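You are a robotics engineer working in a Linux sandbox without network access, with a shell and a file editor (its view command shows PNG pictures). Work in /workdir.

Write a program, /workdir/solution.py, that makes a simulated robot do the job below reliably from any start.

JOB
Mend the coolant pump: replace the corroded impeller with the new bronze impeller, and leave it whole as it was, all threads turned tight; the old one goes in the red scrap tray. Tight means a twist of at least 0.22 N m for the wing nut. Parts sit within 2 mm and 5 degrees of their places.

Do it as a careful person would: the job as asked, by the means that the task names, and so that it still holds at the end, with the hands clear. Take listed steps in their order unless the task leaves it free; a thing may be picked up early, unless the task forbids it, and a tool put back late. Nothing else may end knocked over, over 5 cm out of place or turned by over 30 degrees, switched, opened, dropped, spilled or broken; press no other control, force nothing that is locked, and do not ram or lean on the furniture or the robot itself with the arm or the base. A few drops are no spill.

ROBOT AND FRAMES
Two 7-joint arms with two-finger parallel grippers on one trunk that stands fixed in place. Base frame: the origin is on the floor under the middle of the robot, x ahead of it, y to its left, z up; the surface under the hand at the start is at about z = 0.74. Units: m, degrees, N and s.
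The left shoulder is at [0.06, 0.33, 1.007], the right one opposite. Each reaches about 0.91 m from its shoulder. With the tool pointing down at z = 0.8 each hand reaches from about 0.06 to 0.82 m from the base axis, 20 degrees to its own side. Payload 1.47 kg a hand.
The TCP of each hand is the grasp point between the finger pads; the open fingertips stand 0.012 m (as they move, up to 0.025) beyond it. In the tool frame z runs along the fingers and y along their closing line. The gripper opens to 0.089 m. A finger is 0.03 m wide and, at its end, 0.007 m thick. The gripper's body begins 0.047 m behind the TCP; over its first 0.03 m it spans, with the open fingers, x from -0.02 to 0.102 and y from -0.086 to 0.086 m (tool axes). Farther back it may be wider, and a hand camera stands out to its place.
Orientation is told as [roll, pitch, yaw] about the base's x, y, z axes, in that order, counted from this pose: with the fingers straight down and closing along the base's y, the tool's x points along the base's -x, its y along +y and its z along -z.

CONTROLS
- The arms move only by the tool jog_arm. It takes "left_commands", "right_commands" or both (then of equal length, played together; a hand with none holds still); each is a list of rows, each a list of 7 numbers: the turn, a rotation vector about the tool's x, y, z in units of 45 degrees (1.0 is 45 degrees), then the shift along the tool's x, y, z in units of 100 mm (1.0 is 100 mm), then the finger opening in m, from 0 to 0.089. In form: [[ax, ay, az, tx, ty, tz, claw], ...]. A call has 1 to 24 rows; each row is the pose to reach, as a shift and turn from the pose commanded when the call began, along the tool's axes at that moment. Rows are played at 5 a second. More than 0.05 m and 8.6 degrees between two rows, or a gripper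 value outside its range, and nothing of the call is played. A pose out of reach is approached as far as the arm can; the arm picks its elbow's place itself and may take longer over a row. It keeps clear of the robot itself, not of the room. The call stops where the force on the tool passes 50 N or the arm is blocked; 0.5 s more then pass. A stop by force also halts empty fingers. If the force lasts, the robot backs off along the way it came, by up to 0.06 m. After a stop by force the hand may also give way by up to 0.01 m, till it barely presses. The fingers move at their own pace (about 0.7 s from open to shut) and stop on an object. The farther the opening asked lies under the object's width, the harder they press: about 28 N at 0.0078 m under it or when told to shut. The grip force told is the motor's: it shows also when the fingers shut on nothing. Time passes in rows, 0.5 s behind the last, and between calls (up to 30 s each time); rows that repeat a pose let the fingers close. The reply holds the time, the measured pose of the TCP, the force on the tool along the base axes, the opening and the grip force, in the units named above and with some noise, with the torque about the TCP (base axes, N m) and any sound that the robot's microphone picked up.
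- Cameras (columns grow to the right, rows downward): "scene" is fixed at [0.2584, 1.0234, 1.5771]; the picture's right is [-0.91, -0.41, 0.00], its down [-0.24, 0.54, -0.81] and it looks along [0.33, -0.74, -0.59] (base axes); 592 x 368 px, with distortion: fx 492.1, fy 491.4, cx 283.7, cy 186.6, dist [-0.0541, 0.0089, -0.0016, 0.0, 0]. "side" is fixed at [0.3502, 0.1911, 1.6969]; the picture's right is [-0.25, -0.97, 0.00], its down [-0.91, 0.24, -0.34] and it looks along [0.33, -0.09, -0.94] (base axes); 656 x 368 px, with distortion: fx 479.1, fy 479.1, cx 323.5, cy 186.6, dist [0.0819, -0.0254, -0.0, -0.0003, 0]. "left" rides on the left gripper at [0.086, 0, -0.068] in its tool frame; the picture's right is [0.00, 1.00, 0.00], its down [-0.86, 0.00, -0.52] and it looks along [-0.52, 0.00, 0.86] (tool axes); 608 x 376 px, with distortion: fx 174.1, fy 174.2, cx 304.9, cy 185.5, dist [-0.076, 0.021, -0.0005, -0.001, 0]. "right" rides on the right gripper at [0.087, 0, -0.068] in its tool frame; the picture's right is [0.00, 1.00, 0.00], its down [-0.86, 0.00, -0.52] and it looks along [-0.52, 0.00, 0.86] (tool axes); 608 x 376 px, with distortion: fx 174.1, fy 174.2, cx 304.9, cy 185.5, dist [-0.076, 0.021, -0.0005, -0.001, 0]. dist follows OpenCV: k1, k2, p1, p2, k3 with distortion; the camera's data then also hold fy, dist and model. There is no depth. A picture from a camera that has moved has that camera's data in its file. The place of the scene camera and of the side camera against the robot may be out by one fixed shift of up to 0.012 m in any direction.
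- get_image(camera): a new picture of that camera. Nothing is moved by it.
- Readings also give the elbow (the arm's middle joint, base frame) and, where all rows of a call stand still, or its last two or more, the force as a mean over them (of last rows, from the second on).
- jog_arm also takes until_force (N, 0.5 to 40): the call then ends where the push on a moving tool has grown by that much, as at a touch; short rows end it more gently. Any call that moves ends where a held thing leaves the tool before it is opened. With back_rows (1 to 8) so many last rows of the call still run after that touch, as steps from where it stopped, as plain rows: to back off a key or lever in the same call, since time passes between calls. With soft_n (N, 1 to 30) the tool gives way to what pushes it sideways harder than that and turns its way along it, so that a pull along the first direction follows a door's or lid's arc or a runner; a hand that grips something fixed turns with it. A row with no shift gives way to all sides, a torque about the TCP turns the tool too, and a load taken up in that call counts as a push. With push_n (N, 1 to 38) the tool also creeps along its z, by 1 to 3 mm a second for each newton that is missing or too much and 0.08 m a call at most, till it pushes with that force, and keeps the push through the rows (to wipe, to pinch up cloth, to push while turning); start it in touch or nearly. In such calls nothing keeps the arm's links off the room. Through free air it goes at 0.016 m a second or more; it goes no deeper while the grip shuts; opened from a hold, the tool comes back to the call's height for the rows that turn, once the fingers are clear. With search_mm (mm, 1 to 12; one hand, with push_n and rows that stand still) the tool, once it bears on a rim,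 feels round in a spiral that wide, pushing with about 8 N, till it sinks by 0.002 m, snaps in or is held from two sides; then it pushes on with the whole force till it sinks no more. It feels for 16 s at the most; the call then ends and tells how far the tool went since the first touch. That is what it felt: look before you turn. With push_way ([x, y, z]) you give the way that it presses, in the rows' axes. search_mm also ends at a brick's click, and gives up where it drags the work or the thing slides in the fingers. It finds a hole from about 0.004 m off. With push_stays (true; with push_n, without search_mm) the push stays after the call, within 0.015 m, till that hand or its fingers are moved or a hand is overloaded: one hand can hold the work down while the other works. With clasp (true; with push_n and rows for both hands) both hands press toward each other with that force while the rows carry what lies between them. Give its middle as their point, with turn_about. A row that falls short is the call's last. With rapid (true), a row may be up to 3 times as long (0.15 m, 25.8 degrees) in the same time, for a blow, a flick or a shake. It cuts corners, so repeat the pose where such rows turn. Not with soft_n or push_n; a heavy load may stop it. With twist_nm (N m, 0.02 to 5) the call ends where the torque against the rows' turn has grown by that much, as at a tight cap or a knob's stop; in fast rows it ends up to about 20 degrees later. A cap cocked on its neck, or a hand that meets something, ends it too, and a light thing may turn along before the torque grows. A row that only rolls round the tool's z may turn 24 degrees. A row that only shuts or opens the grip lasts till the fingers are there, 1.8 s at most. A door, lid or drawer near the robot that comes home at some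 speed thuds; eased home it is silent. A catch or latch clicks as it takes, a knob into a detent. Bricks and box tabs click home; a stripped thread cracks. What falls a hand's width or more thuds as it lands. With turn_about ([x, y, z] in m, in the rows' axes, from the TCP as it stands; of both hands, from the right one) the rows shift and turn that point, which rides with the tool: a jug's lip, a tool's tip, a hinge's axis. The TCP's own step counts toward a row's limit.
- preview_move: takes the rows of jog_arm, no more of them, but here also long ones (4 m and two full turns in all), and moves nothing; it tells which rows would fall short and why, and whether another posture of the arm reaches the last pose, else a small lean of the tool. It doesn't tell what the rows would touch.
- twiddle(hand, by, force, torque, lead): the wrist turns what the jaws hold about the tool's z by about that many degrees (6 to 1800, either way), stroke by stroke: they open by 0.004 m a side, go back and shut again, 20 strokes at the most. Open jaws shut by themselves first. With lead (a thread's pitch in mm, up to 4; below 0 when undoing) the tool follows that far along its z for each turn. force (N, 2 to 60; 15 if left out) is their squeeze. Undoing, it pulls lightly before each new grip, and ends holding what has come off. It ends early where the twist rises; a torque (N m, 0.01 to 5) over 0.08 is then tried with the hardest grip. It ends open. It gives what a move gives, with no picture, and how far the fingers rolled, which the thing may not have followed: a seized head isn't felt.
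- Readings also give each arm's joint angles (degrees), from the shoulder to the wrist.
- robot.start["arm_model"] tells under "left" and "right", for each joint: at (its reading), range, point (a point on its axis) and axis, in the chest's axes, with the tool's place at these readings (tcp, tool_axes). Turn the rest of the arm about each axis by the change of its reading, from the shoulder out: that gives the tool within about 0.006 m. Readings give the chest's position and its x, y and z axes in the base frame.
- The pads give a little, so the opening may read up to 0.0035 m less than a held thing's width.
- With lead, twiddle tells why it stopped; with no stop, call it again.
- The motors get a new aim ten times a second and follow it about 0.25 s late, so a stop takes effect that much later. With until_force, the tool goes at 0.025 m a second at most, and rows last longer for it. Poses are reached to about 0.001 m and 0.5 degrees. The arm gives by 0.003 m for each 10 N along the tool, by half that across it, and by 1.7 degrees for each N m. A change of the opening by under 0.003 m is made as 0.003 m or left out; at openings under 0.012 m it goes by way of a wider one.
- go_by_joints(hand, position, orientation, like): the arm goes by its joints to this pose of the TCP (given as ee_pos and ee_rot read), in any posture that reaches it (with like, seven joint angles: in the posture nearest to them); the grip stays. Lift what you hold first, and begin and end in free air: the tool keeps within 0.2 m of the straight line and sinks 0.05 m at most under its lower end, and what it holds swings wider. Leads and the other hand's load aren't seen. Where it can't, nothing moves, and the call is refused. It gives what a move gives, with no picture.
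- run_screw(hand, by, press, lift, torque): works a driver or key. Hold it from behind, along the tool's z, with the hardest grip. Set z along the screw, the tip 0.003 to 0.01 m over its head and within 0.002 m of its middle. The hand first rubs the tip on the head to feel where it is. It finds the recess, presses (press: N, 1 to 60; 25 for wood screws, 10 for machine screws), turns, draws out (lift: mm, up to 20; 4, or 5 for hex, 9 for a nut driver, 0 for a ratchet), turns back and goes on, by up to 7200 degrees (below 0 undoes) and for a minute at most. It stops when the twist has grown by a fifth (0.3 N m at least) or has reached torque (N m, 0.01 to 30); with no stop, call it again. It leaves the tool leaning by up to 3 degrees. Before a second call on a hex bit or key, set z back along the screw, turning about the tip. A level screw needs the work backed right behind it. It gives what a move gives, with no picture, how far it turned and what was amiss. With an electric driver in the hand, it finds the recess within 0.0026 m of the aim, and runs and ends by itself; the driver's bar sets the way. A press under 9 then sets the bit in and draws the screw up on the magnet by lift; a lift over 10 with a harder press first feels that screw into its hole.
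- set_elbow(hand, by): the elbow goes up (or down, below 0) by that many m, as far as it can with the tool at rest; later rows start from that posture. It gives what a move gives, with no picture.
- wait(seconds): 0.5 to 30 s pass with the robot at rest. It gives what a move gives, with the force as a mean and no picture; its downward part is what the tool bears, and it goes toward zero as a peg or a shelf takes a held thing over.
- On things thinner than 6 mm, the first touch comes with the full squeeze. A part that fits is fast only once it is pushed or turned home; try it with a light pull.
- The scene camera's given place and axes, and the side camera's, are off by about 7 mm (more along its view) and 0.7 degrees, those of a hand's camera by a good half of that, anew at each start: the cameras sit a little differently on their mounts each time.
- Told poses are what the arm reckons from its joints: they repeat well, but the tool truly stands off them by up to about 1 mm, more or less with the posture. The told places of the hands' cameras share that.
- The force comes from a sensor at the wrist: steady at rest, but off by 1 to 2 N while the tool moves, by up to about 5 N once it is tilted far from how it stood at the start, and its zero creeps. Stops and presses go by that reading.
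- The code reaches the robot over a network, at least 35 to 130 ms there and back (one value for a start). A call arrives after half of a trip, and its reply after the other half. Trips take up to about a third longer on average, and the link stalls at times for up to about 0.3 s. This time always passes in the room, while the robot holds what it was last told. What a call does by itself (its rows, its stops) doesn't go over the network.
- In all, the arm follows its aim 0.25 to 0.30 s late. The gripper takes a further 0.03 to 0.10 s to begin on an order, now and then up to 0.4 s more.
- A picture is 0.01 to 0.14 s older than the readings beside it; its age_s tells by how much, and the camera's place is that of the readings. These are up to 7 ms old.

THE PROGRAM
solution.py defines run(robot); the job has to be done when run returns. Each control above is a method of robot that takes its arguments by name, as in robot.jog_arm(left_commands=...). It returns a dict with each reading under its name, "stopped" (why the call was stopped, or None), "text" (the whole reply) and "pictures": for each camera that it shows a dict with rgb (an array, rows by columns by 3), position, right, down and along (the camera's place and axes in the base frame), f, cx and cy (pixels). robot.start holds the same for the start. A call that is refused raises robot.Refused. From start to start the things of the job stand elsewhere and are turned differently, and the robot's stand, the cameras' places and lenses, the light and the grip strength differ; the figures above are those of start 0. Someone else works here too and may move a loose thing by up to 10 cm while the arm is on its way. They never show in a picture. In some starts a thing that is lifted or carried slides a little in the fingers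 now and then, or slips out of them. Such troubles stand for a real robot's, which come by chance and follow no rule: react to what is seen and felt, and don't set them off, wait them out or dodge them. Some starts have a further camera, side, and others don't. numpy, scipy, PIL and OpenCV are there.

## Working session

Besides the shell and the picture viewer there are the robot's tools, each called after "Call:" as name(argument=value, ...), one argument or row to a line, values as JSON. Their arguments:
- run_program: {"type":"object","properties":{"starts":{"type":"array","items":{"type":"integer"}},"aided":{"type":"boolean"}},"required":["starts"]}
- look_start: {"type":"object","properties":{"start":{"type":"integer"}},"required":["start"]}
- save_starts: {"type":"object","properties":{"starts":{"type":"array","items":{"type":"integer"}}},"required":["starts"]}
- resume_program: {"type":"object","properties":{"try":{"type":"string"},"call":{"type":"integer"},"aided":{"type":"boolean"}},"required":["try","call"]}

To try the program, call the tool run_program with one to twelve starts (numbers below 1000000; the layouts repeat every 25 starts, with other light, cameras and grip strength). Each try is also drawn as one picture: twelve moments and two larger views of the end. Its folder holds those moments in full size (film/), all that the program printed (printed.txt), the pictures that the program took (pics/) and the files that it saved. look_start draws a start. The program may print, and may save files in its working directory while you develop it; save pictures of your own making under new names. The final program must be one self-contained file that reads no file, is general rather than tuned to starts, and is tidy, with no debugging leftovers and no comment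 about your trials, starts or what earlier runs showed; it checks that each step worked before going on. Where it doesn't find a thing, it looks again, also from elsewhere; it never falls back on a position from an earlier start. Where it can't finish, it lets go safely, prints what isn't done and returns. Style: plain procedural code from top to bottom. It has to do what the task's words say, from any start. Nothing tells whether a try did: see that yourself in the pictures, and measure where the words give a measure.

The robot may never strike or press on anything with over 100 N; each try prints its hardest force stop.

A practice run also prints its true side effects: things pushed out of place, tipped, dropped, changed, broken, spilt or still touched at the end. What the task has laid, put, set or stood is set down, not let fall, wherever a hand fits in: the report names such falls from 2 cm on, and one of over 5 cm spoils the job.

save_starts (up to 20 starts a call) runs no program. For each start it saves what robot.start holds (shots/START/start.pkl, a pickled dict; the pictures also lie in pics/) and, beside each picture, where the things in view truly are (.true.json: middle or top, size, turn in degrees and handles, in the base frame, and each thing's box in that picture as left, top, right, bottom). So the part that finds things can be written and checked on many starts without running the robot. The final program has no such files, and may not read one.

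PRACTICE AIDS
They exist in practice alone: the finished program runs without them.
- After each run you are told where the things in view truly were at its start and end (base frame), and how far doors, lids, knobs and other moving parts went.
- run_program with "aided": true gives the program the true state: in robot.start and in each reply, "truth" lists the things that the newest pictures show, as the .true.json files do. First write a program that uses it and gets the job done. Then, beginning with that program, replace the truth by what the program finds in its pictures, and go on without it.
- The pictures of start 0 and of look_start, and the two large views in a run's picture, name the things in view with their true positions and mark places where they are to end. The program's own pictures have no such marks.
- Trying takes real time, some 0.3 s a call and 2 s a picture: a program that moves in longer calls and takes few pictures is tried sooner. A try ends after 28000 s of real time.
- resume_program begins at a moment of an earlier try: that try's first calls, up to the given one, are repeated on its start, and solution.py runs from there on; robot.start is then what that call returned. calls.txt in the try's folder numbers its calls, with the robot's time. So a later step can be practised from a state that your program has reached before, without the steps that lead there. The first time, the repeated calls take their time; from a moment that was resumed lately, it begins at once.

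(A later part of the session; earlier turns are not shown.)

```bash
cd /workdir/dev; ls; wc -l p*.py; cat mk.sh; cat p1_head.py p2_shapes.py
```

```text
a1.py
a2.py
a3.py
a4.py
a5.py
a6.py
a7.py
bak1
bak2
bak3
base.py
cal.py
dbg.py
e1.py
e10.py
e11.py
e12.py
e13.py
e14.py
e15.py
e16.py
e17.py
e18.py
e2.py
e3.py
e4.py
e5.py
e6.py
e7.py
e8.py
e9.py
ed.py
inj.py
m1.py
m1b.py
m2.py
mk.sh
mounts.pkl
off.py
p1_head.py
p2_shapes.py
p3_vision.py
p4_handling.py
p5_job.py
res.sh
t.py
t_survey.py
tplan.py
v0.py
v1.py
vw.py
  188 p1_head.py
  100 p2_shapes.py
  198 p3_vision.py
  404 p4_handling.py
  276 p5_job.py
 1166 total
#!/bin/bash
cd /workdir/dev; cat p1_head.py p2_shapes.py p3_vision.py p4_handling.py p5_job.py dbg.py "$@" > ../solution.py; python3 -m py_compile ../solution.py; date
"""Replace the impeller of the coolant pump.

A pose is [x, y, z, yaw, lean about x, lean about y] in the base frame (m, degrees). For a part it tells
the middle of its foot, for a hand the point between its closed fingertips.
"""
import cv2
import numpy as np
from scipy.spatial.transform import Rotation

# ------------------------------------------------------------------------------------------------ robot

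SIDE = {"left": 1, "right": -1}
DOWN = np.diag([-1.0, 1.0, -1.0])
TIP = 0.025                     # closed fingertips beyond the TCP
ROLL_RANGE = (30.0, 320.0)      # usable turn of the wrist, counted from "camera toward the shoulder"
LONGEST_STRETCH = 0.638         # shoulder to wrist, a little short of the straight arm

state = {}
aim = {}
grip = {}
mount = {}


class Mishap(Exception):
    """One attempt at a step went wrong; it can be tried again."""


class Trouble(Exception):
    """A step of the job cannot be done."""


def pose_of(x, y, z, yaw=0.0, lean=(0.0, 0.0)):
    return np.array([x, y, z, yaw, *lean], float)


def raised(pose, by):
    return pose + [0, 0, by, 0, 0, 0]


def at_height(pose, z):
    return raised(pose, z - pose[2])


def rotation(pose):
    lean = Rotation.from_rotvec([pose[4], pose[5], 0], degrees=True)
    return (lean * Rotation.from_euler("z", pose[3], degrees=True)).as_matrix()


def nearest_angle(angle, near, period=360.0):
    return angle + period * np.round((near - angle) / period)


def pose_from(position, axes, near_yaw):
    hinge = np.cross([0, 0, 1], axes[:, 2])
    sine = max(np.linalg.norm(hinge), 1e-12)
    lean = hinge / sine * np.degrees(np.arctan2(sine, axes[2, 2]))
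    flat = Rotation.from_rotvec(-lean, degrees=True).as_matrix() @ axes
    return pose_of(*position, nearest_angle(np.degrees(np.arctan2(flat[1, 0], flat[0, 0])), near_yaw), lean[:2])


def carried(pose, start, end):
    """Where pose goes when the frame that it is fixed to goes from start to end."""
    turn = rotation(end) @ rotation(start).T
    return pose_from(end[:3] + turn @ (pose[:3] - start[:3]), turn @ rotation(pose), pose[3] + end[3] - start[3])


def mounted(local, pose):
    return carried(local, np.zeros(6), pose)


def placed(points, pose):
    return points @ rotation(pose).T + pose[:3]


def apart(a, b):
    return float(np.hypot(a[0] - b[0], a[1] - b[1]))


def tilt(pose):
    return float(np.hypot(pose[4], pose[5]))


def shoulder(hand):
    return np.array([0.06, 0.33 * SIDE[hand], 1.007])


def bearing(hand, place):
    return np.degrees(np.arctan2(place[1] - shoulder(hand)[1], place[0] - shoulder(hand)[0]))


def tool_frame(pose):
    axes = rotation(pose) @ DOWN
    return pose[:3] - TIP * axes[:, 2], axes


def stretch(hand, pose):
    tcp, axes = tool_frame(pose)
    arm = tcp - 0.247 * axes[:, 2] - shoulder(hand)
    along = arm @ axes[:, 2]
    return np.hypot(along, np.sqrt(arm @ arm - along ** 2) - 0.076)


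def leant(hand, pose, by):
    """The pose with its fingers leant away from the shoulder."""
    angle = np.radians(bearing(hand, pose))
    return pose + [0, 0, 0, 0, by * np.sin(angle), -by * np.cos(angle)]


def within_reach(hand, pose):
    for lean in np.arange(0, 30, 0.5):
        if stretch(hand, leant(hand, pose, lean)) <= LONGEST_STRETCH:
            break
    return leant(hand, pose, lean)


def stance(hand, place, height, roll):
    return within_reach(hand, pose_of(*place[:2], height, bearing(hand, place) + SIDE[hand] * roll))


def roll_of(hand, pose):
    return SIDE[hand] * (pose[3] - bearing(hand, pose))


def reading(hand, name):
    return state["reply"][f"{hand}_{name}"]


def measured(hand):
    axes = Rotation.from_euler("xyz", reading(hand, "ee_rot"), degrees=True).as_matrix()
    tip = np.array(reading(hand, "ee_pos")) - TIP * axes[:, 2]
    return pose_from(tip, axes, bearing(hand, tip) + SIDE[hand] * (reading(hand, "joint angles")[6] + 180))


def follow(hand, way, **options):
    """Play (pose, opening) steps. Tells whether the hand went all the way."""
    for first in range(0, len(way), 24):
        steps = way[first:first + 24]
        origin, axes = tool_frame(aim[hand])
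        rows = []
        for pose, opening in steps:
            tcp, to_axes = tool_frame(pose)
            turn = Rotation.from_matrix(axes.T @ to_axes).as_rotvec(degrees=True) / 45
            rows.append([float(v) for v in (*turn, *(axes.T @ (tcp - origin) * 10), opening)])
        reply = state["reply"] = state["robot"].jog_arm(**{hand + "_commands": rows}, **options)
        aim[hand], grip[hand] = steps[-1][0].copy(), steps[-1][1]
        if reply["stopped"] or "push_n" in options or "out of reach" in reply["text"]:
            aim[hand] = measured(hand)
            state["stopped"].add(hand)
            return False
    return True


def line(start, end, opening, step, turn):
    count = int(max(1, np.ceil(np.linalg.norm(end[:3] - start[:3]) / step - 1e-6),
                    np.ceil(np.linalg.norm(end[3:] - start[3:]) / turn - 1e-6)))
    return [(start + (end - start) * k / count, opening) for k in range(1, count + 1)]


def move(hand, pose, opening=None, step=0.04, turn=8.0, hold=0, **options):
    way = line(aim[hand], pose, grip[hand] if opening is None else opening, step, turn)
    if turn > 8:
        options["rapid"] = True
    return follow(hand, way + way[-1:] * hold, **options)


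def set_fingers(hand, opening):
    follow(hand, [(aim[hand], opening)])
    return reading(hand, "opening")


def lower(hand, by, force=3.0, step=0.001):
    """Go straight down. Tells whether something was touched on the way."""
    return not move(hand, raised(aim[hand], -by), step=step, until_force=force)


def settle(hand):
    """In free air: give the arm its aim afresh, as a stop leaves the commanded pose slightly off, and let it rest."""
    tcp, axes = tool_frame(aim[hand])
    angles = Rotation.from_matrix(axes @ DOWN).as_euler("xyz", degrees=True)
    if hand in state["stopped"]:
        try:
            state["reply"] = state["robot"].go_by_joints(hand=hand, position=tcp.tolist(), orientation=angles.tolist(),
                                                         like=list(reading(hand, "joint angles")))
            state["stopped"].remove(hand)
        except state["robot"].Refused:
            aim[hand] = measured(hand)
    move(hand, aim[hand])


# ----------------------------------------------------------------------------------------------- shapes
# An edge point is [x, y, z, outward normal (3), colour weights (3), wall]. The weighted colour is higher
# on the inner side. With a wall below it (wall > 0) an edge only counts where that wall faces away from
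# the camera, at the foot of a wall (wall < 0) only where it faces the camera.
# A solid is an upright cylinder (x, y, radius, bottom, top).

LIGHT, GREEN, RED, TEAL, WARM = (1 / 3, 1 / 3, 1 / 3), (0, 1, 0), (1, -1, 0), (-1, 1, 0), (1, 0, -1)
STUDS = [(0.066 * np.cos(a), 0.066 * np.sin(a)) for a in np.radians([0, 120, 240])]
IMPELLER_SEAT, SHAFT_TOP, COVER_SEAT, NUT_SEAT, STUD_TOP, TUBE_TOP = 0.043, 0.071, 0.064, 0.072, 0.085, 0.104
PLATE_TOP, TRAY_FLOOR, TRAY_RIM = 0.008, 0.004, 0.030
THREAD, HALF_TURNS = 0.0075, 12         # how far a wing nut rises and turns before it is loose


def edge_points(points, z, normals, colour, wall):
    return np.array([[*p, z, *n, 0, *colour, wall] for p, n in zip(points, normals)])


def ring(x, y, z, radius, colour, count, hole=False, wall=0.0):
    angle = np.linspace(0, 2 * np.pi, count, endpoint=False)
    normals = np.stack([np.cos(angle), np.sin(angle)], 1)
    return edge_points([x, y] + radius * normals, z, -normals if hole else normals, colour, wall)


def polygon(corners, z, colour, count, margin, hole=False, wall=0.0):
    points, normals = [], []
    for a, b in zip(np.array(corners), np.roll(corners, -1, 0)):
        points += [a + (b - a) * t for t in np.linspace(margin, 1 - margin, count)]
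        normals += [np.array([b[1] - a[1], a[0] - b[0]]) / np.linalg.norm(b - a) * (-1 if hole else 1)] * count
    return edge_points(points, z, normals, colour, wall)


def box(x0, x1, y0, y1):
    return [(x0, y0), (x1, y0), (x1, y1), (x0, y1)]


def vane(turn):
    u = np.linspace(-0.85, 0.8, 10) + np.array([[0], [1e-3]])
    angle = np.radians(turn - 3.88 + 27.44 * u - 0.71 * u * u)
    middle, ahead = (0.027 + 0.012 * u)[..., None] * np.stack([np.cos(angle), np.sin(angle)], -1)
    normals = (ahead - middle)[:, ::-1] * [1, -1] / np.linalg.norm(ahead - middle, axis=1)[:, None]
    return np.vstack([edge_points(middle + s * 0.00117 * normals, 0.0145, s * normals, GREEN, 0) for s in (1, -1)])


def cover_edges(z):
    return [ring(0, 0, z + 0.008, 0.0551, LIGHT, 90, wall=0.008), ring(0, 0, z + 0.04, 0.0161, LIGHT, 36, hole=True),
            *[ring(x, y, z + 0.008, 0.0122, LIGHT, 24, wall=0.008) for x, y in STUDS]]


def cover_solids(z):
    return [(0, 0, 0.023, z + 0.008, z + 0.04), (0, 0, 0.056, z, z + 0.0075),
            *[(x, y, 0.013, z, z + 0.0075) for x, y in STUDS]]


HEXAGON = [(np.cos(a), np.sin(a)) for a in np.radians(np.arange(0, 360, 60))]
PLATE = [polygon(box(-0.075, 0.0747, -0.0848, 0.0848), 0.0075, TEAL, 14, 0.05, wall=0.008),
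         polygon(box(-0.0725, -0.0596, -0.05, 0.05), 0.009, LIGHT, 12, 0.2)]
HOUSING = [(0, 0, 0.056, 0.03, 0.063), *[(x, y, 0.014, 0.04, 0.063) for x, y in STUDS]]
CLOSED_PUMP = dict(
    edges=np.vstack(PLATE + cover_edges(COVER_SEAT)), period=360, radius=0.11, paint="teal", level=0.01,
    solids=HOUSING + cover_solids(COVER_SEAT) + [(x, y, 0.009, NUT_SEAT, STUD_TOP) for x, y in STUDS])
TRAY = dict(
    edges=np.vstack([polygon(box(-0.07, 0.07, -0.07, 0.07), TRAY_RIM, RED, 14, 0.12, wall=0.03),
                     polygon(box(-0.07, 0.07, -0.07, 0.07), 0, RED, 14, 0.12, wall=-0.03)]),
    name="scrap tray", solids=[], period=90, radius=0.1, paint="red", level=0.015, rise=0.002)
NEW_IMPELLER = dict(
    name="bronze impeller",
    edges=np.vstack([ring(0, 0, 0.0026, 0.0397, WARM, 70), *[vane(turn) for turn in range(0, 360, 60)],
                     ring(0, 0, 0.029, 0.0119, GREEN, 24),
                     polygon(0.0058 * np.array(HEXAGON), 0.029, LIGHT, 4, 0.25, hole=True)]),
    solids=[(0, 0, 0.013, 0.004, 0.028), (0, 0, 0.04, 0, 0.0026)], period=60, radius=0.04, height=0.029,
    paint="bronze", level=0.01, width=(0.0205, 0.0275), opening=0.045, grip_height=0.016,
    seat=IMPELLER_SEAT, entry=SHAFT_TOP - IMPELLER_SEAT, rise=0.001, other_hand=3)
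OLD_IMPELLER = dict(NEW_IMPELLER, name="corroded impeller", paint="brown", rise=0.004)
COVER = dict(
    name="cover",
    edges=np.vstack(cover_edges(0) + [ring(x, y, 0.008, 0.005, LIGHT, 16, hole=True, wall=0.008) for x, y in STUDS]),
    solids=cover_solids(0), period=120, radius=0.078, height=0.04,
    paint="light", level=0.008, width=(0.0405, 0.0475), opening=0.068, grip_height=0.016,
    seat=COVER_SEAT, entry=STUD_TOP - COVER_SEAT, rise=0.001, other_hand=10)
NUT = dict(
    name="wing nut",
    edges=np.vstack([ring(0, 0, 0.00985, 0.0076, LIGHT, 20), ring(0, 0, 0.00985, 0.0045, LIGHT, 14, hole=True),
                     polygon(box(0.0108, 0.0172, -0.0016, 0.0016), 0.0198, LIGHT, 3, 0.3),
                     polygon(box(-0.0172, -0.0108, -0.0016, 0.0016), 0.0198, LIGHT, 3, 0.3)]),
    solids=[], period=180, radius=0.02, height=0.02,
    paint="light", level=0.012, width=(0.0125, 0.0195), opening=0.046, grip_height=0.002,
    seat=NUT_SEAT + THREAD, entry=STUD_TOP - NUT_SEAT - THREAD, rise=0.0005, other_hand=15)



def nut_on_side(roll, pitch, height):
    """A nut that lies with its wing tips along y and its hub toward +x. It is gripped near the fingers' corner."""
    wing = np.array([(11.2, 8.1), (7, 16.1), (0, 19.2), (-5.6, 16.8), (-4.6, 11.2), (2.5, 7.5)]) / 1000
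    edges = np.vstack([polygon(corners, 0.0016, LIGHT, 4, 0.2) for corners in (wing, wing[::-1] * [1, -1])])
    edges[:, :3] = placed(edges[:, :3], pose_of(-0.008, 0, height, 0, (roll, pitch)))
    return dict(NUT, edges=edges, period=360, width=(0.003, 0.042), opening=0.054, grip_height=0.001, pitch=24)


NUT_FORMS = [NUT, nut_on_side(17, 0, 0.008), nut_on_side(-17, 0, 0.008), nut_on_side(0, -30, 0.0046)]
```

```bash
cd /workdir/dev; cat p3_vision.py
```

```text
# ----------------------------------------------------------------------------------------------- vision


def view_from(camera, picture):
    view = dict(picture, camera=camera, image=picture["rgb"].astype(np.float32), position=np.array(picture["position"]),
                axes=Rotation.from_matrix(np.array([picture[k] for k in ("right", "down", "along")]).T).as_matrix())
    if camera in SIDE:
        view.update(hand=measured(camera), opening=reading(camera, "opening"))
    return view


def look(camera):
    return view_from(camera, state["robot"].get_image(camera=camera)["pictures"][camera])


def camera_frame(view):
    offset = mount.get(view["camera"], np.zeros(6))
    return view["position"] + view["axes"] @ offset[:3], view["axes"] @ Rotation.from_rotvec(offset[3:]).as_matrix()


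def project(view, points):
    position, axes = camera_frame(view)
    local = (points - position) @ axes
    depth = np.maximum(local[..., 2], 1e-3)
    x, y = local[..., 0] / depth, local[..., 1] / depth
    k1, k2, p1, p2, k3 = view.get("dist", np.zeros(5))
    r2 = x * x + y * y
    scale = 1 + r2 * (k1 + r2 * (k2 + r2 * k3))
    return np.stack([view["cx"] + view["f"] * (x * scale + 2 * p1 * x * y + p2 * (r2 + 2 * x * x)),
                     view["cy"] + view.get("fy", view["f"]) * (y * scale + p1 * (r2 + 2 * y * y) + 2 * p2 * x * y)], -1)


def sample(image, pixels, how=cv2.INTER_LINEAR):
    pixels = pixels.astype(np.float32)
    return cv2.remap(image, pixels[..., 0], pixels[..., 1], how, borderMode=cv2.BORDER_REPLICATE)


def in_sight(view, points, things=()):
    """Which points lie in the picture and behind neither the gripper nor one of the (shape, pose) things."""
    eye = camera_frame(view)[0]
    pixels = project(view, points)
    seen = np.all((pixels > 6) & (pixels < np.array(view["image"].shape[1::-1]) - 7), -1)
    if "hand" in view:
        tcp, axes = tool_frame(view["hand"])
        source, target = (eye - tcp) @ axes, (points - tcp) @ axes
        for x in (0.018, 0, -0.018):
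            t = (x - source[0]) / np.minimum(target[..., 0] - source[0], -1e-6)
            y = np.abs(source[1] + t * (target[..., 1] - source[1])) - view["opening"] / 2
            z = source[2] + t * (target[..., 2] - source[2])
            seen &= ~((t < 1) & ((z < -0.04) | (z < 0.028) & (y > -0.002) & (y < 0.021 - 0.4 * z)))
    for shape, pose in things:
        axes = rotation(pose)
        source, target = (eye - pose[:3]) @ axes, (points - pose[:3]) @ axes
        for x, y, radius, bottom, top in shape["solids"]:
            for z in np.linspace(bottom, top, 5):
                t = (z - target[..., 2]) / (source[2] - target[..., 2])
                cut = target[..., :2] + t[..., None] * (source[:2] - target[..., :2]) - [x, y]
                seen &= ~((z > target[..., 2] - 0.0005) & (top > target[..., 2] + 0.0005)
                          & (np.linalg.norm(cut, axis=-1) < radius))
    return seen


def outline(view, shape, pose, others):
    """The visible edge points of a shape: their rows, places, pixels and outward directions in the picture."""
    edges, axes = shape["edges"], rotation(pose)
    points, normals = placed(edges[:, :3], pose), edges[:, 3:6] @ axes.T
    rays = camera_frame(view)[0] - points
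    keep = edges[:, 9] * np.sum(normals * rays, 1) / np.abs(rays @ axes[:, 2]) < 0.0003
    keep &= in_sight(view, points, [(shape, pose), *others])
    points, normals = points[keep], normals[keep]
    pixels = project(view, points)
    along = project(view, points + 1e-4 * np.cross(axes[:, 2], normals)) - pixels
    across = along[:, ::-1] * [1, -1] / np.maximum(np.linalg.norm(along, axis=1), 1e-9)[:, None]
    across *= np.sign(np.sum(across * (project(view, points + 1e-4 * normals) - pixels), 1))[:, None]
    return edges[keep], points, pixels, across


def scan(views, shape, pose, span, yaws, others=()):
    """The pose on a grid round the given one at which the shape's edges show the most contrast."""
    steps = np.linspace(-span, span, 2 * int(np.ceil(span / min(0.003, shape["radius"] / 20))) + 1)
    shifts = np.array([(x, y, 0) for x in steps for y in steps])
    images = [cv2.GaussianBlur(view["image"], (0, 0), 0.7) for view in views]
    best, best_score = pose, -np.inf
    for yaw in yaws:
        turned = pose + [0, 0, 0, yaw, 0, 0]
        total, count = np.zeros(len(shifts)), 10
        for view, image in zip(views, images):
            edges, points, _, across = outline(view, shape, turned, others)
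            if len(edges):
                pixels = project(view, points + shifts[:, None])
                step = sample(image, pixels - 1.5 * across) - sample(image, pixels + 1.5 * across)
                total += np.tanh(np.einsum("snc,nc->sn", step, edges[:, 6:9]) / 20).sum(1)
                count += len(edges)
        if total.max() / count > best_score:
            best, best_score = turned + [*shifts[total.argmax()], 0, 0, 0], total.max() / count
    return best


def match_edges(view, shape, pose, others, reach):
    """For each visible edge point: its place on the shape, the nearest fitting edge, its normal and a weight."""
    edges, _, pixels, across = outline(view, shape, pose, others)
    if not len(edges):
        return edges[:, :3], pixels, across, np.zeros(0)
    offsets = np.arange(-reach - 1, reach + 1.01, 0.25)
    lines = pixels[:, None] + offsets[:, None] * across[:, None]
    colours = np.mean([sample(view["image"], lines + side * across[:, None, ::-1] * [1, -1], cv2.INTER_CUBIC)
                       for side in (-0.7, 0, 0.7)], 0)
    profile = np.einsum("nsc,nc->ns", colours, edges[:, 6:9])
    slope, offsets = (profile[:, :-6] - profile[:, 6:]) / 1.5, offsets[4:-4]
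    before, here, after = slope[:, :-2], slope[:, 1:-1], slope[:, 2:]
    peaks = (here >= before) & (here > after) & (here > 2.5)
    pick = np.arange(len(edges)), np.argmax(peaks * here * np.exp(-0.5 * (offsets / reach) ** 2), 1)
    bend = np.minimum(before[pick] - 2 * here[pick] + after[pick], -1e-6)
    offset = offsets[pick[1]] + 0.25 * np.clip(0.5 * (before[pick] - after[pick]) / bend, -1, 1) - 0.17
    return edges[:, :3], pixels + offset[:, None] * across, across, peaks[pick] * np.minimum(1, here[pick] / 12)


NARROW, MEDIUM, WIDE = (2, 1.5, 1.5), (4, 3, 2, 2, 1.5), (8, 5, 3, 2, 2, 1.5)     # pixels searched, round by round


def fit(views, shape, pose, slack, others=(), reaches=MEDIUM, calibrate=None):
    """Pull a pose onto the edges in the views; slack tells how sure each of its six numbers is.

    With calibrate, the mount of that camera is adjusted too. Returns the pose and the share of edge points
    that agree with it.
    """
    prior, sigma = np.array(pose, float), np.array(slack, float)
    if calibrate:
        prior, sigma = np.append(prior, np.zeros(6)), np.append(sigma, [0.004] * 3 + [0.008] * 3)
    values = np.append(pose, mount[calibrate]) if calibrate else prior.copy()

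    def misses(trial):
        if calibrate:
            mount[calibrate] = trial[6:]
        return np.concatenate([np.sum((project(view, placed(points, trial[:6])) - found) * across, 1)
                               for view, (points, found, across, _) in zip(views, matches)])

    for reach in reaches:
        matches = [match_edges(view, shape, values[:6], others, reach) for view in views]
        strength = np.concatenate([match[3] for match in matches])
        miss = misses(values)
        slopes = np.stack([(misses(values + nudge * 1e-3) - miss) * 1e3 for nudge in np.diag(sigma)], 1)
        change = np.zeros(len(values))
        for _ in range(8):
            weight = 4 * strength / (1 + ((miss + slopes @ change) / (0.2 * reach)) ** 2)
            change = np.linalg.solve(slopes.T @ (slopes * weight[:, None]) + np.eye(len(values)),
                                     -slopes.T @ (weight * miss) - (values - prior) / sigma)
        values = values + change * sigma
        miss = misses(values)
    return values[:6], np.sum((strength > 0) & (np.abs(miss) < 0.7)) / max(len(miss), 0.3 * len(shape["edges"]))


CELL = 0.004
GRID = np.stack(np.meshgrid(np.arange(0.28, 0.96, CELL), np.arange(-0.56, 0.56, CELL), indexing="ij"), -1)


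def paint_map(view, level):
    """The bench from above, as the view shows it at a height over the top: a mask for each kind of paint."""
    points = np.dstack([GRID, np.full(GRID.shape[:2], state["table"] + level)])
    seen = in_sight(view, points)
    colours = sample(view["image"], project(view, points))
    if not seen.any():
        seen[0, 0] = True
    levels = colours[seen].sum(1)
    bench = np.median(colours[seen][levels <= np.percentile(levels, 60)], 0)
    red, green, blue = np.moveaxis(colours / np.maximum(bench, 1), -1, 0) + 0.02
    grey = (red + green + blue) / 3
    vivid = 1 - np.minimum(np.minimum(red, green), blue) / np.maximum(np.maximum(red, green), blue)
    masks = dict(teal=(green > 1.35 * red) & (green > blue),
                 red=(red > 1.9 * green) & (green < 1.3 * blue) & (red > 0.8),
                 bronze=(red > 1.15 * green) & (green > 1.35 * blue) & (red > 1.05),
                 brown=(red > 1.1 * green) & (green > 1.07 * blue) & (red < 1.7),
                 light=(vivid < 0.18) & (grey > 1.45),
                 bench=(vivid < 0.15) & (grey > 0.65) & (grey < 1.3))
    return {name: mask & seen for name, mask in masks.items()} | {"seen": seen}


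def share(mask, inner, outer):
    """For each cell, the share of the ring round it that the mask covers."""
    reach = int(outer / CELL)
    distance = CELL * np.hypot(*np.mgrid[-reach:reach + 1, -reach:reach + 1])
    kernel = ((distance >= inner) & (distance <= outer)).astype(np.float32)
    return cv2.filter2D(mask.astype(np.float32), -1, kernel / kernel.sum(), borderType=cv2.BORDER_CONSTANT)


def blobs(view, shape, allowed=True):
    """Places where the view shows a patch of the shape's paint and size, the likeliest first."""
    masks = paint_map(view, shape["level"])
    paint, radius = masks[shape["paint"]], shape["radius"]
    score = share(paint, 0, 0.85 * radius) - share(paint | masks["light"], 1.2 * radius, 1.2 * radius + 0.025)
    score = score * allowed
    places = []
    while len(places) < 5 and score.max() > 0.08:
        places.append(GRID[np.unravel_index(score.argmax(), score.shape)])
        score[np.linalg.norm(GRID - places[-1], axis=-1) < 1.5 * radius] = 0
    return places
```

```bash
cd /workdir/dev; cat p4_handling.py
```

```text
# --------------------------------------------------------------------------------------------- handling
# A part is a dict with its shape, its last known pose, its axis in the pump, "loose" (False while it is on
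# its shaft or studs) and "fallen" (True from a slip until it is found again).

HOVER = 0.035                   # height at which a part is brought over the place where it is to stand

parts = {}
pump = {}


def is_nut(part):
    return part["shape"]["name"] == NUT["name"]


def seat_of(hand, part):
    return mounted(pose_of(*part["axis"], part["shape"]["seat"]), pump[hand])


def obstacles(without=None):
    """Upright cylinders (x, y, radius, top) for all that stands on the bench."""
    body = [(0, 0, 0.057, IMPELLER_SEAT), (0.025, -0.07, 0.025, 0.06), (0.025, -0.095, 0.025, 0.06),
            *[(x, y, 0.007, COVER_SEAT) for x, y in ring(0, 0, 0, 0.051, RED, 30)[:, :2]],
            *[(x, y, 0.014, COVER_SEAT) for x, y in STUDS], *[(x, y, 0.007, STUD_TOP) for x, y in STUDS],
            *[(x, y, 0.048, 0.014) for x, y in box(-0.04, 0.04, -0.05, 0.05)]]
    rim = polygon(box(-0.07, 0.07, -0.07, 0.07), 0, RED, 8, 0)
    things = [(body, pump[state["main"]]), ([(x, y, 0.01, TRAY_RIM) for x, y in rim[:, :2]], parts["tray"]["pose"])]
    for part in parts.values():
        if part is not without and "height" in part["shape"]:
            shape = part["shape"]
            things.append(([(0, 0, shape["radius"], 0.008), (0, 0, 0.022, shape["height"])] if shape is COVER
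                           else [(0, 0, shape["radius"], shape["height"])], part["pose"]))
    rows = [(np.array(solids), pose) for solids, pose in things]
    return np.vstack([np.column_stack([placed(solids[:, :3] * [1, 1, 0], pose)[:, :2], solids[:, 2], pose[2] + solids[:, 3]])
                      for solids, pose in rows])


def clearance(pose, opening, solids):
    """The least gap between the gripper at a pose and the cylinders."""
    fingers = [(x, side * (opening / 2 + out), z) for x in (-0.015, 0, 0.015) for side in (1, -1)
               for z, out in ((0, 0), (0, 0.008), (0.02, 0.012), (0.04, 0.024), (0.06, 0.034))]
    knuckles = [(x, y, 0.072) for x in (-0.025, 0, 0.025) for y in np.linspace(-0.086, 0.086, 11)]
    camera = [(x, y, 0.072) for x in np.linspace(-0.105, -0.04, 5) for y in np.linspace(-0.035, 0.035, 5)]
    points = placed(np.array(fingers + knuckles + camera), pose)[:, None]
    beside = np.linalg.norm(points[..., :2] - solids[:, :2], axis=-1) - solids[:, 2]
    return np.maximum(beside, points[..., 2] - solids[:, 3]).min()


def holds(hand, part):
    least, most = part["shape"]["width"]
    return grip[hand] == 0 and least < reading(hand, "opening") < most


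def confirm_hold(hand, part):
    if not holds(hand, part):
        raise Mishap(f"the {part['shape']['name']} slipped out of the fingers")


def travel(hand, pose, opening=None, part=None):
    """Go up, across and down to a pose, over all that stands in between, with the part if one is held."""
    start, solids = aim[hand], obstacles(part)
    reach, hang = (part["shape"]["radius"], part["shape"]["grip_height"]) if part else (0.0, 0.0)
    path = np.linspace(start[:2], pose[:2], 40)[:, None]
    near = np.linalg.norm(path - solids[:, :2], axis=-1).min(0) - solids[:, 2] < max(reach, 0.055) + 0.015
    height = max(start[2], pose[2], state["table"] + 0.06, *(solids[near, 3] + hang + 0.015))
    legs = [(within_reach(hand, at_height(start, height)), None)] if height > start[2] + 0.002 else []
    legs += [(within_reach(hand, at_height(pose, height)), opening)]
    legs += [(pose, opening)] if height > pose[2] + 1e-4 else []
    for end, leg_opening in legs:
        arrived = move(hand, end, step=0.025, turn=14) if part else move(hand, end, leg_opening, turn=22)
        if part:
            confirm_hold(hand, part)
        if not arrived and state["reply"]["stopped"]:
            raise Mishap(f"the {hand} arm was stopped on its way")


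def rest(hand):
    home = stance(hand, (0.3, 0.4 * SIDE[hand]), state["table"] + 0.26, 40)
    if apart(aim[hand], home) > 0.01:
        height = max(aim[hand][2], state["table"] + 0.17)
        if height > aim[hand][2]:
            move(hand, within_reach(hand, at_height(aim[hand], height)))
        move(hand, home, turn=22)


def use(hand):
    rest("left" if hand == "right" else "right")
    return hand


def yaw_steps(shape):
    return np.arange(-shape["period"] / 2, shape["period"] / 2, np.clip(0.25 / shape["radius"], 3, 10))


def mistaken(views, part, pose):
    """Whether what the views show at that pose is something else that looks like the part."""
    if is_nut(part):
        local = carried(pose, pump[state["main"]], np.zeros(6))
        return all(np.abs(local[:3]) < [0.075, 0.085, 0.005]) or any(
            other is not part and is_nut(other) and np.linalg.norm(other["pose"][:3] - pose[:3]) < 0.014
            for other in parts.values())
    if part["shape"] is NEW_IMPELLER or part["shape"] is OLD_IMPELLER:
        disc = np.linalg.norm(GRID - pose[:2], axis=-1) < 0.035
        maps = [paint_map(view, pose[2] + 0.01 - state["table"]) for view in views]
        bronze, seen = (sum(masks[name][disc].sum() for masks in maps) for name in ("bronze", "seen"))
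        return (bronze > 0.15 * seen) != (part["shape"] is NEW_IMPELLER)
    return False


def adopt(views, part, guesses, span, slack, others=()):
    """Give the part the form and pose that the views show best near the guesses. Tells whether they show it."""
    best, found = 0.65 if is_nut(part) else 0.5, False
    for shape in NUT_FORMS if is_nut(part) else [part["shape"]]:
        for guess in guesses:
            pose = scan(views, shape, guess, span, yaw_steps(shape), others)
            pose, agreement = fit(views, shape, pose, slack, others, WIDE if slack[4] > 1 else MEDIUM)
            if agreement > best and not mistaken(views, part, pose):
                best, found = agreement, True
                part.update(shape=shape, pose=pose)
    return found


def recognise(views, part, within, others=()):
    """Look for a part as it was last seen, else on the bench at most so far from there."""
    shape, last = part["shape"], part["pose"]
    allowed = np.linalg.norm(GRID - last[:2], axis=-1) < within
    if is_nut(part):
        allowed &= share(paint_map(views[-1], shape["level"])["bench"], 0.026, 0.04) > 0.45
    guesses = [pose_of(*place, state["table"], last[3]) for place in [last[:2], *blobs(views[-1], shape, allowed)]]
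    if last[2] > state["table"] + 0.003 or tilt(last) > 3:
        guesses.insert(0, last)
    span, slack = max(0.016, 0.4 * shape["radius"]), [0.01, 0.01, shape["rise"], 5, 0.3, 0.3]
    return any(adopt(views, part, [guess], span, slack, others) for guess in guesses)


def locate(hand, part):
    """Find a loose part from where the hand is, else from places round about. Tells whether it had kept its place."""
    last, views = part["pose"], []
    inward = (pump[hand][:2] + [-0.15, 0] - last[:2]) / 3
    lookouts = [(0, 0.14, 30), (0, 0.14, 150), (0, 0.14, 270), (inward, 0.22, 30), (2 * inward, 0.22, 180),
                (3 * inward, 0.22, 30)]
    for lookout in [None, *lookouts]:
        if lookout:
            travel(hand, stance(hand, last[:2] + lookout[0], state["table"] + lookout[1], lookout[2]))
        settle(hand)
        views = views[-1:] * is_nut(part) + [look(hand)]
        within = 0.03 if is_nut(part) and not lookout else 0.16 if not lookout or lookout[1] < 0.2 else 1.0
        if recognise(views, part, within):
            return not lookout and apart(part["pose"], last) < 0.012 and abs(part["pose"][3] - last[3]) < 8
    raise Trouble(f"the {part['shape']['name']} is nowhere to be seen")


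def look_round(hand, part):
    """Three views of where the part is thought to be, from just above all that stands there."""
    place, solids = part["pose"], obstacles()
    near = np.linalg.norm(solids[:, :2] - place[:2], axis=1) - solids[:, 2] < 0.075
    height = max([state["table"] + 0.04, *solids[near, 3]]) + part["shape"]["height"] + 0.003
    views = []
    for roll in (60, 175, 290):
        travel(hand, stance(hand, place, height, roll), 0.08)
        settle(hand)
        views.append(look(hand))
    return views


def seen_on_seat(views, hand, part):
    """Look for a part on its shaft or studs, at any height there, and note how it stands."""
    shape, seat = NUT if is_nut(part) else part["shape"], seat_of(hand, part)
    others = [(COVER, raised(pump[hand], COVER_SEAT))] * is_nut(part)
    rises = np.arange(-THREAD * is_nut(part), shape["entry"] - 0.002, 0.00375)
    guesses = [scan(views, shape, raised(seat, rise), 0, yaw_steps(shape), others) for rise in rises]
    pose, agreement = max((fit(views, shape, guess, [0.0004, 0.0004, 0.002, 5, 1, 1], others, NARROW) for guess in guesses),
                          key=lambda result: result[1])
    seen = agreement > 0.42 and not mistaken(views, part, pose)
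    if seen:
        part.update(shape=shape, pose=pose, loose=False)
    return seen


def find_fallen(hand, part):
    """Look where a part has come to rest: on its shaft or studs, on what lies below where it slipped, or farther off."""
    last, views = part["pose"], look_round(use(hand), part)
    levels = [0, PLATE_TOP, COVER_SEAT, NUT_SEAT, STUD_TOP] if apart(last, pump[hand]) < 0.15 else [0]
    guesses = [pose_of(*last[:2], state["table"] + level, last[3]) for level in levels]
    if not (apart(last, seat_of(hand, part)) < 0.04 and seen_on_seat(views, hand, part)):
        part.update(pose=guesses[0], loose=True)
        if not adopt(views, part, guesses, 0.03, [0.005, 0.005, 0.005, 5, 8, 8]) and not recognise(views, part, 0.25):
            locate(hand, part)
    part["fallen"] = None


def plan_grip(part, target, period):
    """The hand, and its poses at the part and at the target, that lean least and keep clear of all else.

    The part may arrive turned by any multiple of period. The hand only leans about its closing line, so the
    part stays upright in it. A nut is taken askew only where there is no other way; it turns as the fingers shut.
    """
    shape, pose, solids = part["shape"], part["pose"], obstacles(part)
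    best, best_cost = None, np.inf

    def tool(part_pose, yaw, pitch):
        relative = np.radians(yaw - part_pose[3])
        lean = pitch * np.sin(relative), -pitch * np.cos(relative)
        height = shape["grip_height"] + 0.015 * abs(np.sin(np.radians(pitch)))
        return mounted(pose_of(0, 0, height, yaw - part_pose[3], lean), part_pose)

    def cost(hand, tool_pose, lift):
        roll = roll_of(hand, tool_pose)
        if not ROLL_RANGE[0] - 0.5 <= roll <= ROLL_RANGE[1] + 0.5 or stretch(hand, raised(tool_pose, lift)) > LONGEST_STRETCH:
            return np.inf
        gap = clearance(tool_pose, shape["opening"], solids)
        if gap < -0.006:
            return np.inf
        return 4000 * max(0, 0.006 - gap) + 300 * max(0, 0.015 - gap) + 0.01 * min(roll, 400 - roll)

    rolls, wanted = np.arange(ROLL_RANGE[0], ROLL_RANGE[1] + 1, 10), shape.get("pitch", 0)
    for pitch in sorted(np.arange(-26, 25, 2), key=lambda pitch: abs(pitch - wanted)):
        for hand in SIDE:
            yaws = bearing(hand, pose) + SIDE[hand] * rolls
            for yaw in [*set(nearest_angle(pose[3], yaws, shape["period"])), *yaws] if is_nut(part) else yaws:
                skew = abs(nearest_angle(pose[3], yaw, shape["period"]) - yaw) * is_nut(part)
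                total = abs(pitch - wanted) + (hand != state["main"]) * shape["other_hand"] + (skew > 1) * (30 + skew / 4)
                if total >= best_cost or shape is NUT and skew > 45:
                    continue
                start = tool(pose, yaw, pitch)
                total += cost(hand, start, 0.005 if part["loose"] else shape["entry"] + 0.003)
                turns = nearest_angle(target[3] - pose[3], bearing(hand, target) + SIDE[hand] * rolls - yaw, period)
                for turn in set(turns) if total < best_cost else ():
                    end = tool(pose_of(*target[:3], pose[3] + turn, target[4:]), yaw + turn, pitch)
                    end_cost = cost(hand, end, shape["entry"] + 0.006)
                    if total + end_cost < best_cost:
                        best, best_cost = (hand, start, end), total + end_cost
    return best


def pick_up(part, target, period):
    """Grip a part and lift it clear. Returns the hand and the target, turned as the plan has it."""
    shape = part["shape"]
    for _ in range(6):
        plan = plan_grip(part, target, period)
        if not plan:
            raise Trouble(f"the {shape['name']} cannot be gripped where it lies")
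        hand, start, end = plan
        planned = part["pose"]
        travel(use(hand), within_reach(hand, at_height(start, planned[2] + shape["height"] + 0.02)), shape["opening"])
        if not part["loose"]:
            settle(hand)
            break
        kept = locate(hand, part)
        if (part["shape"] is NUT) != (shape is NUT):
            raise Mishap("a wing nut does not lie as it seemed to")
        if kept:
            break
    else:
        raise Mishap(f"the {shape['name']} does not stay in one place")
    shift = part["pose"] - planned
    start = start + [*shift[:3], shift[3] * is_nut(part), 0, 0]
    move(hand, within_reach(hand, at_height(start, part["pose"][2] + shape["height"] + 0.008)))
    if not move(hand, start, step=0.005, until_force=6) and aim[hand][2] > start[2] + 0.003:
        raise Mishap(f"the fingers met something beside the {shape['name']}")
    set_fingers(hand, 0.0)
    if not holds(hand, part):
        raise Mishap(f"the grip missed the {shape['name']}")
    if shape is NUT:
        part["pose"][3] = nearest_angle(start[3], part["pose"][3], 180)
    part["in_hand"] = carried(part["pose"], measured(hand), np.zeros(6)) * [1, 0, 1, 1, 1, 1]
    state["held"] = hand, part
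    draw = 0.005 if part["loose"] else shape["entry"] + 0.003
    if not move(hand, raised(start, draw), step=0.003, until_force=15) and holds(hand, part):
        raise Mishap(f"the {shape['name']} does not come off")
    part["loose"] = True
    confirm_hold(hand, part)
    move(hand, within_reach(hand, raised(start, HOVER)), step=0.02)
    confirm_hold(hand, part)
    return hand, pose_of(*target[:3], nearest_angle(target[3], part["pose"][3] + end[3] - start[3], period), target[4:])


def tool_for(part, target):
    """The pose of the hand that puts the held part at the target."""
    return carried(np.zeros(6), part["in_hand"], target)


def check_grip(hand, part):
    """Look whether the held part has slid in the fingers; a nut mirrors too much there to tell. Returns the view."""
    settle(hand)
    confirm_hold(hand, part)
    view = look(hand)
    if not is_nut(part):
        expected = mounted(part["in_hand"], view["hand"])
        fits = [fit([view], part["shape"], raised(expected, -slide), [0.003, 0.003, 0.003, 4, 4, 4], reaches=WIDE)
                for slide in (0, 0.005, 0.01)]
        pose, agreement = max(fits, key=lambda result: result[1])
        points = part["shape"]["edges"][:, :3]
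        if agreement > 0.4 and np.abs(placed(points, pose) - placed(points, expected)).max() > 0.0024:
            part["in_hand"] = carried(pose, view["hand"], np.zeros(6))
    return view


def release(hand, part):
    """Open the fingers and draw them back. The part stays where the hand has it."""
    part["pose"] = mounted(part["in_hand"], measured(hand))
    set_fingers(hand, part["shape"]["opening"])
    state["held"] = None
    move(hand, within_reach(hand, at_height(aim[hand], part["pose"][2] + part["shape"]["height"] + 0.02)))


def set_down(hand, part, target):
    """From close above, lower the held part until it bears on the level place at target, and let go."""
    touched = not move(hand, tool_for(part, raised(target, 0.01)), step=0.005, until_force=6) or lower(hand, 0.022)
    confirm_hold(hand, part)
    if not touched or mounted(part["in_hand"], measured(hand))[2] > target[2] + 0.008:
        state["bare"] &= np.linalg.norm(GRID - target[:2], axis=-1) > 0.04
        raise Mishap(f"the {part['shape']['name']} found no level footing")
    release(hand, part)


def free_spot(part, hand, tipping=False):
    """A bare piece of bench near the pump where the hand can set the part down; tipped over, it needs more room."""
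    shape, centre = part["shape"], pump[hand]
    room = cv2.distanceTransform(np.pad(state["bare"], 1).astype(np.uint8), cv2.DIST_L2, 5)[1:-1, 1:-1] * CELL
    for x, y, radius, top in obstacles(part):
        tall = 0.03 if top > state["table"] + 0.05 else 0.0
        room = np.minimum(room, np.linalg.norm(GRID - [x, y], axis=-1) - radius - tall)
    lack = np.maximum(0, max(shape["radius"], 0.07 if tipping else 0.035) + 0.025 - room)
    span = np.linalg.norm(GRID - shoulder(hand)[:2], axis=-1)
    cost = 30 * lack + np.linalg.norm(GRID - centre[:2], axis=-1) + 2 * np.maximum(0, GRID[..., 0] - centre[0] + 0.1)
    cost += 10 * (np.maximum(0, span - 0.64) + np.maximum(0, (0.52 if tipping else 0.36) - span))
    return pose_of(*GRID[np.unravel_index(cost.argmin(), cost.shape)], state["table"], part["pose"][3])


def stand_up(nut):
    """Take a lying nut by its wing tips, tip the hand over until the nut hangs upright, and set it down so."""
    hand, _ = pick_up(nut, free_spot(nut, state["main"]), 10)
    spot = free_spot(nut, hand, tipping=True)
    above = pose_of(*spot[:2], state["table"] + 0.045, bearing(hand, spot) + SIDE[hand] * 180)
    travel(hand, leant(hand, above, 62), part=nut)
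    lower(hand, 0.045)
    release(hand, nut)
    nut.update(pose=spot, fallen=hand)
    find_fallen(hand, nut)
    if nut["shape"] is not NUT:
        raise Mishap("a wing nut has toppled")


def recover():
    """After a mishap: set down what is still held, open the fingers and get them clear."""
    if state["held"]:
        hand, part = state["held"]
        move(hand, aim[hand], hold=1)
        if holds(hand, part) and part["loose"]:
            spot = free_spot(part, hand)
            spot[3] = mounted(part["in_hand"], aim[hand])[3] + bearing(hand, spot) - bearing(hand, aim[hand])
            travel(hand, within_reach(hand, tool_for(part, raised(spot, HOVER))), part=part)
            check_grip(hand, part)
            lower(hand, HOVER + 0.02, step=0.002)
            confirm_hold(hand, part)
            release(hand, part)
        elif not holds(hand, part):
            part.update(pose=at_height(mounted(part["in_hand"], aim[hand]), state["table"]), loose=True, fallen=hand)
        state["held"] = None
    for hand in SIDE:
        if aim[hand][2] < state["table"] + 0.12:
            set_fingers(hand, min(0.089, max(reading(hand, "opening") + 0.012, 0.046)))
            move(hand, within_reach(hand, at_height(aim[hand], state["table"] + 0.13)), step=0.02)


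def persist(step, *arguments):
    """Carry out a step, beginning it again after a mishap."""
    for attempt in range(10):
        try:
            if attempt:
                recover()
            for part in parts.values():
                if part.get("fallen"):
                    find_fallen(part["fallen"], part)
                if is_nut(part) and part["shape"] is not NUT:
                    stand_up(part)
            return step(*arguments)
        except (Mishap, state["robot"].Refused) as mishap:
            print(f"{mishap}; trying again")
    raise Trouble("too many attempts went wrong")


def push_home(hand, part, seat):
    """Carry the held part over its shaft or studs, lower it, feeling for the way on if it stops short, and let go."""
    def home():
        confirm_hold(hand, part)
        pose = mounted(part["in_hand"], measured(hand))
        return pose[2] < seat[2] + min(0.0035, entry / 3) and apart(pose, seat) < 0.006

    entry = part["shape"]["entry"]
    travel(hand, tool_for(part, raised(seat, entry + 0.008)), part=part)
    for _ in range(2):
        check_grip(hand, part)
        move(hand, tool_for(part, raised(seat, entry + 0.005)), step=0.01)
        touched = lower(hand, entry + 0.01, force=5, step=0.0015)
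        if touched and not home():
            down = tool_frame(aim[hand])[1].T @ [0, 0, -1]
            move(hand, aim[hand], hold=1, push_n=6 if is_nut(part) else 12, search_mm=5, push_way=down.tolist())
        if touched and home():
            release(hand, part)
            return
        move(hand, at_height(aim[hand], tool_for(part, raised(seat, entry + 0.008))[2]), step=0.005)
    raise Mishap(f"the {part['shape']['name']} does not go home")
```

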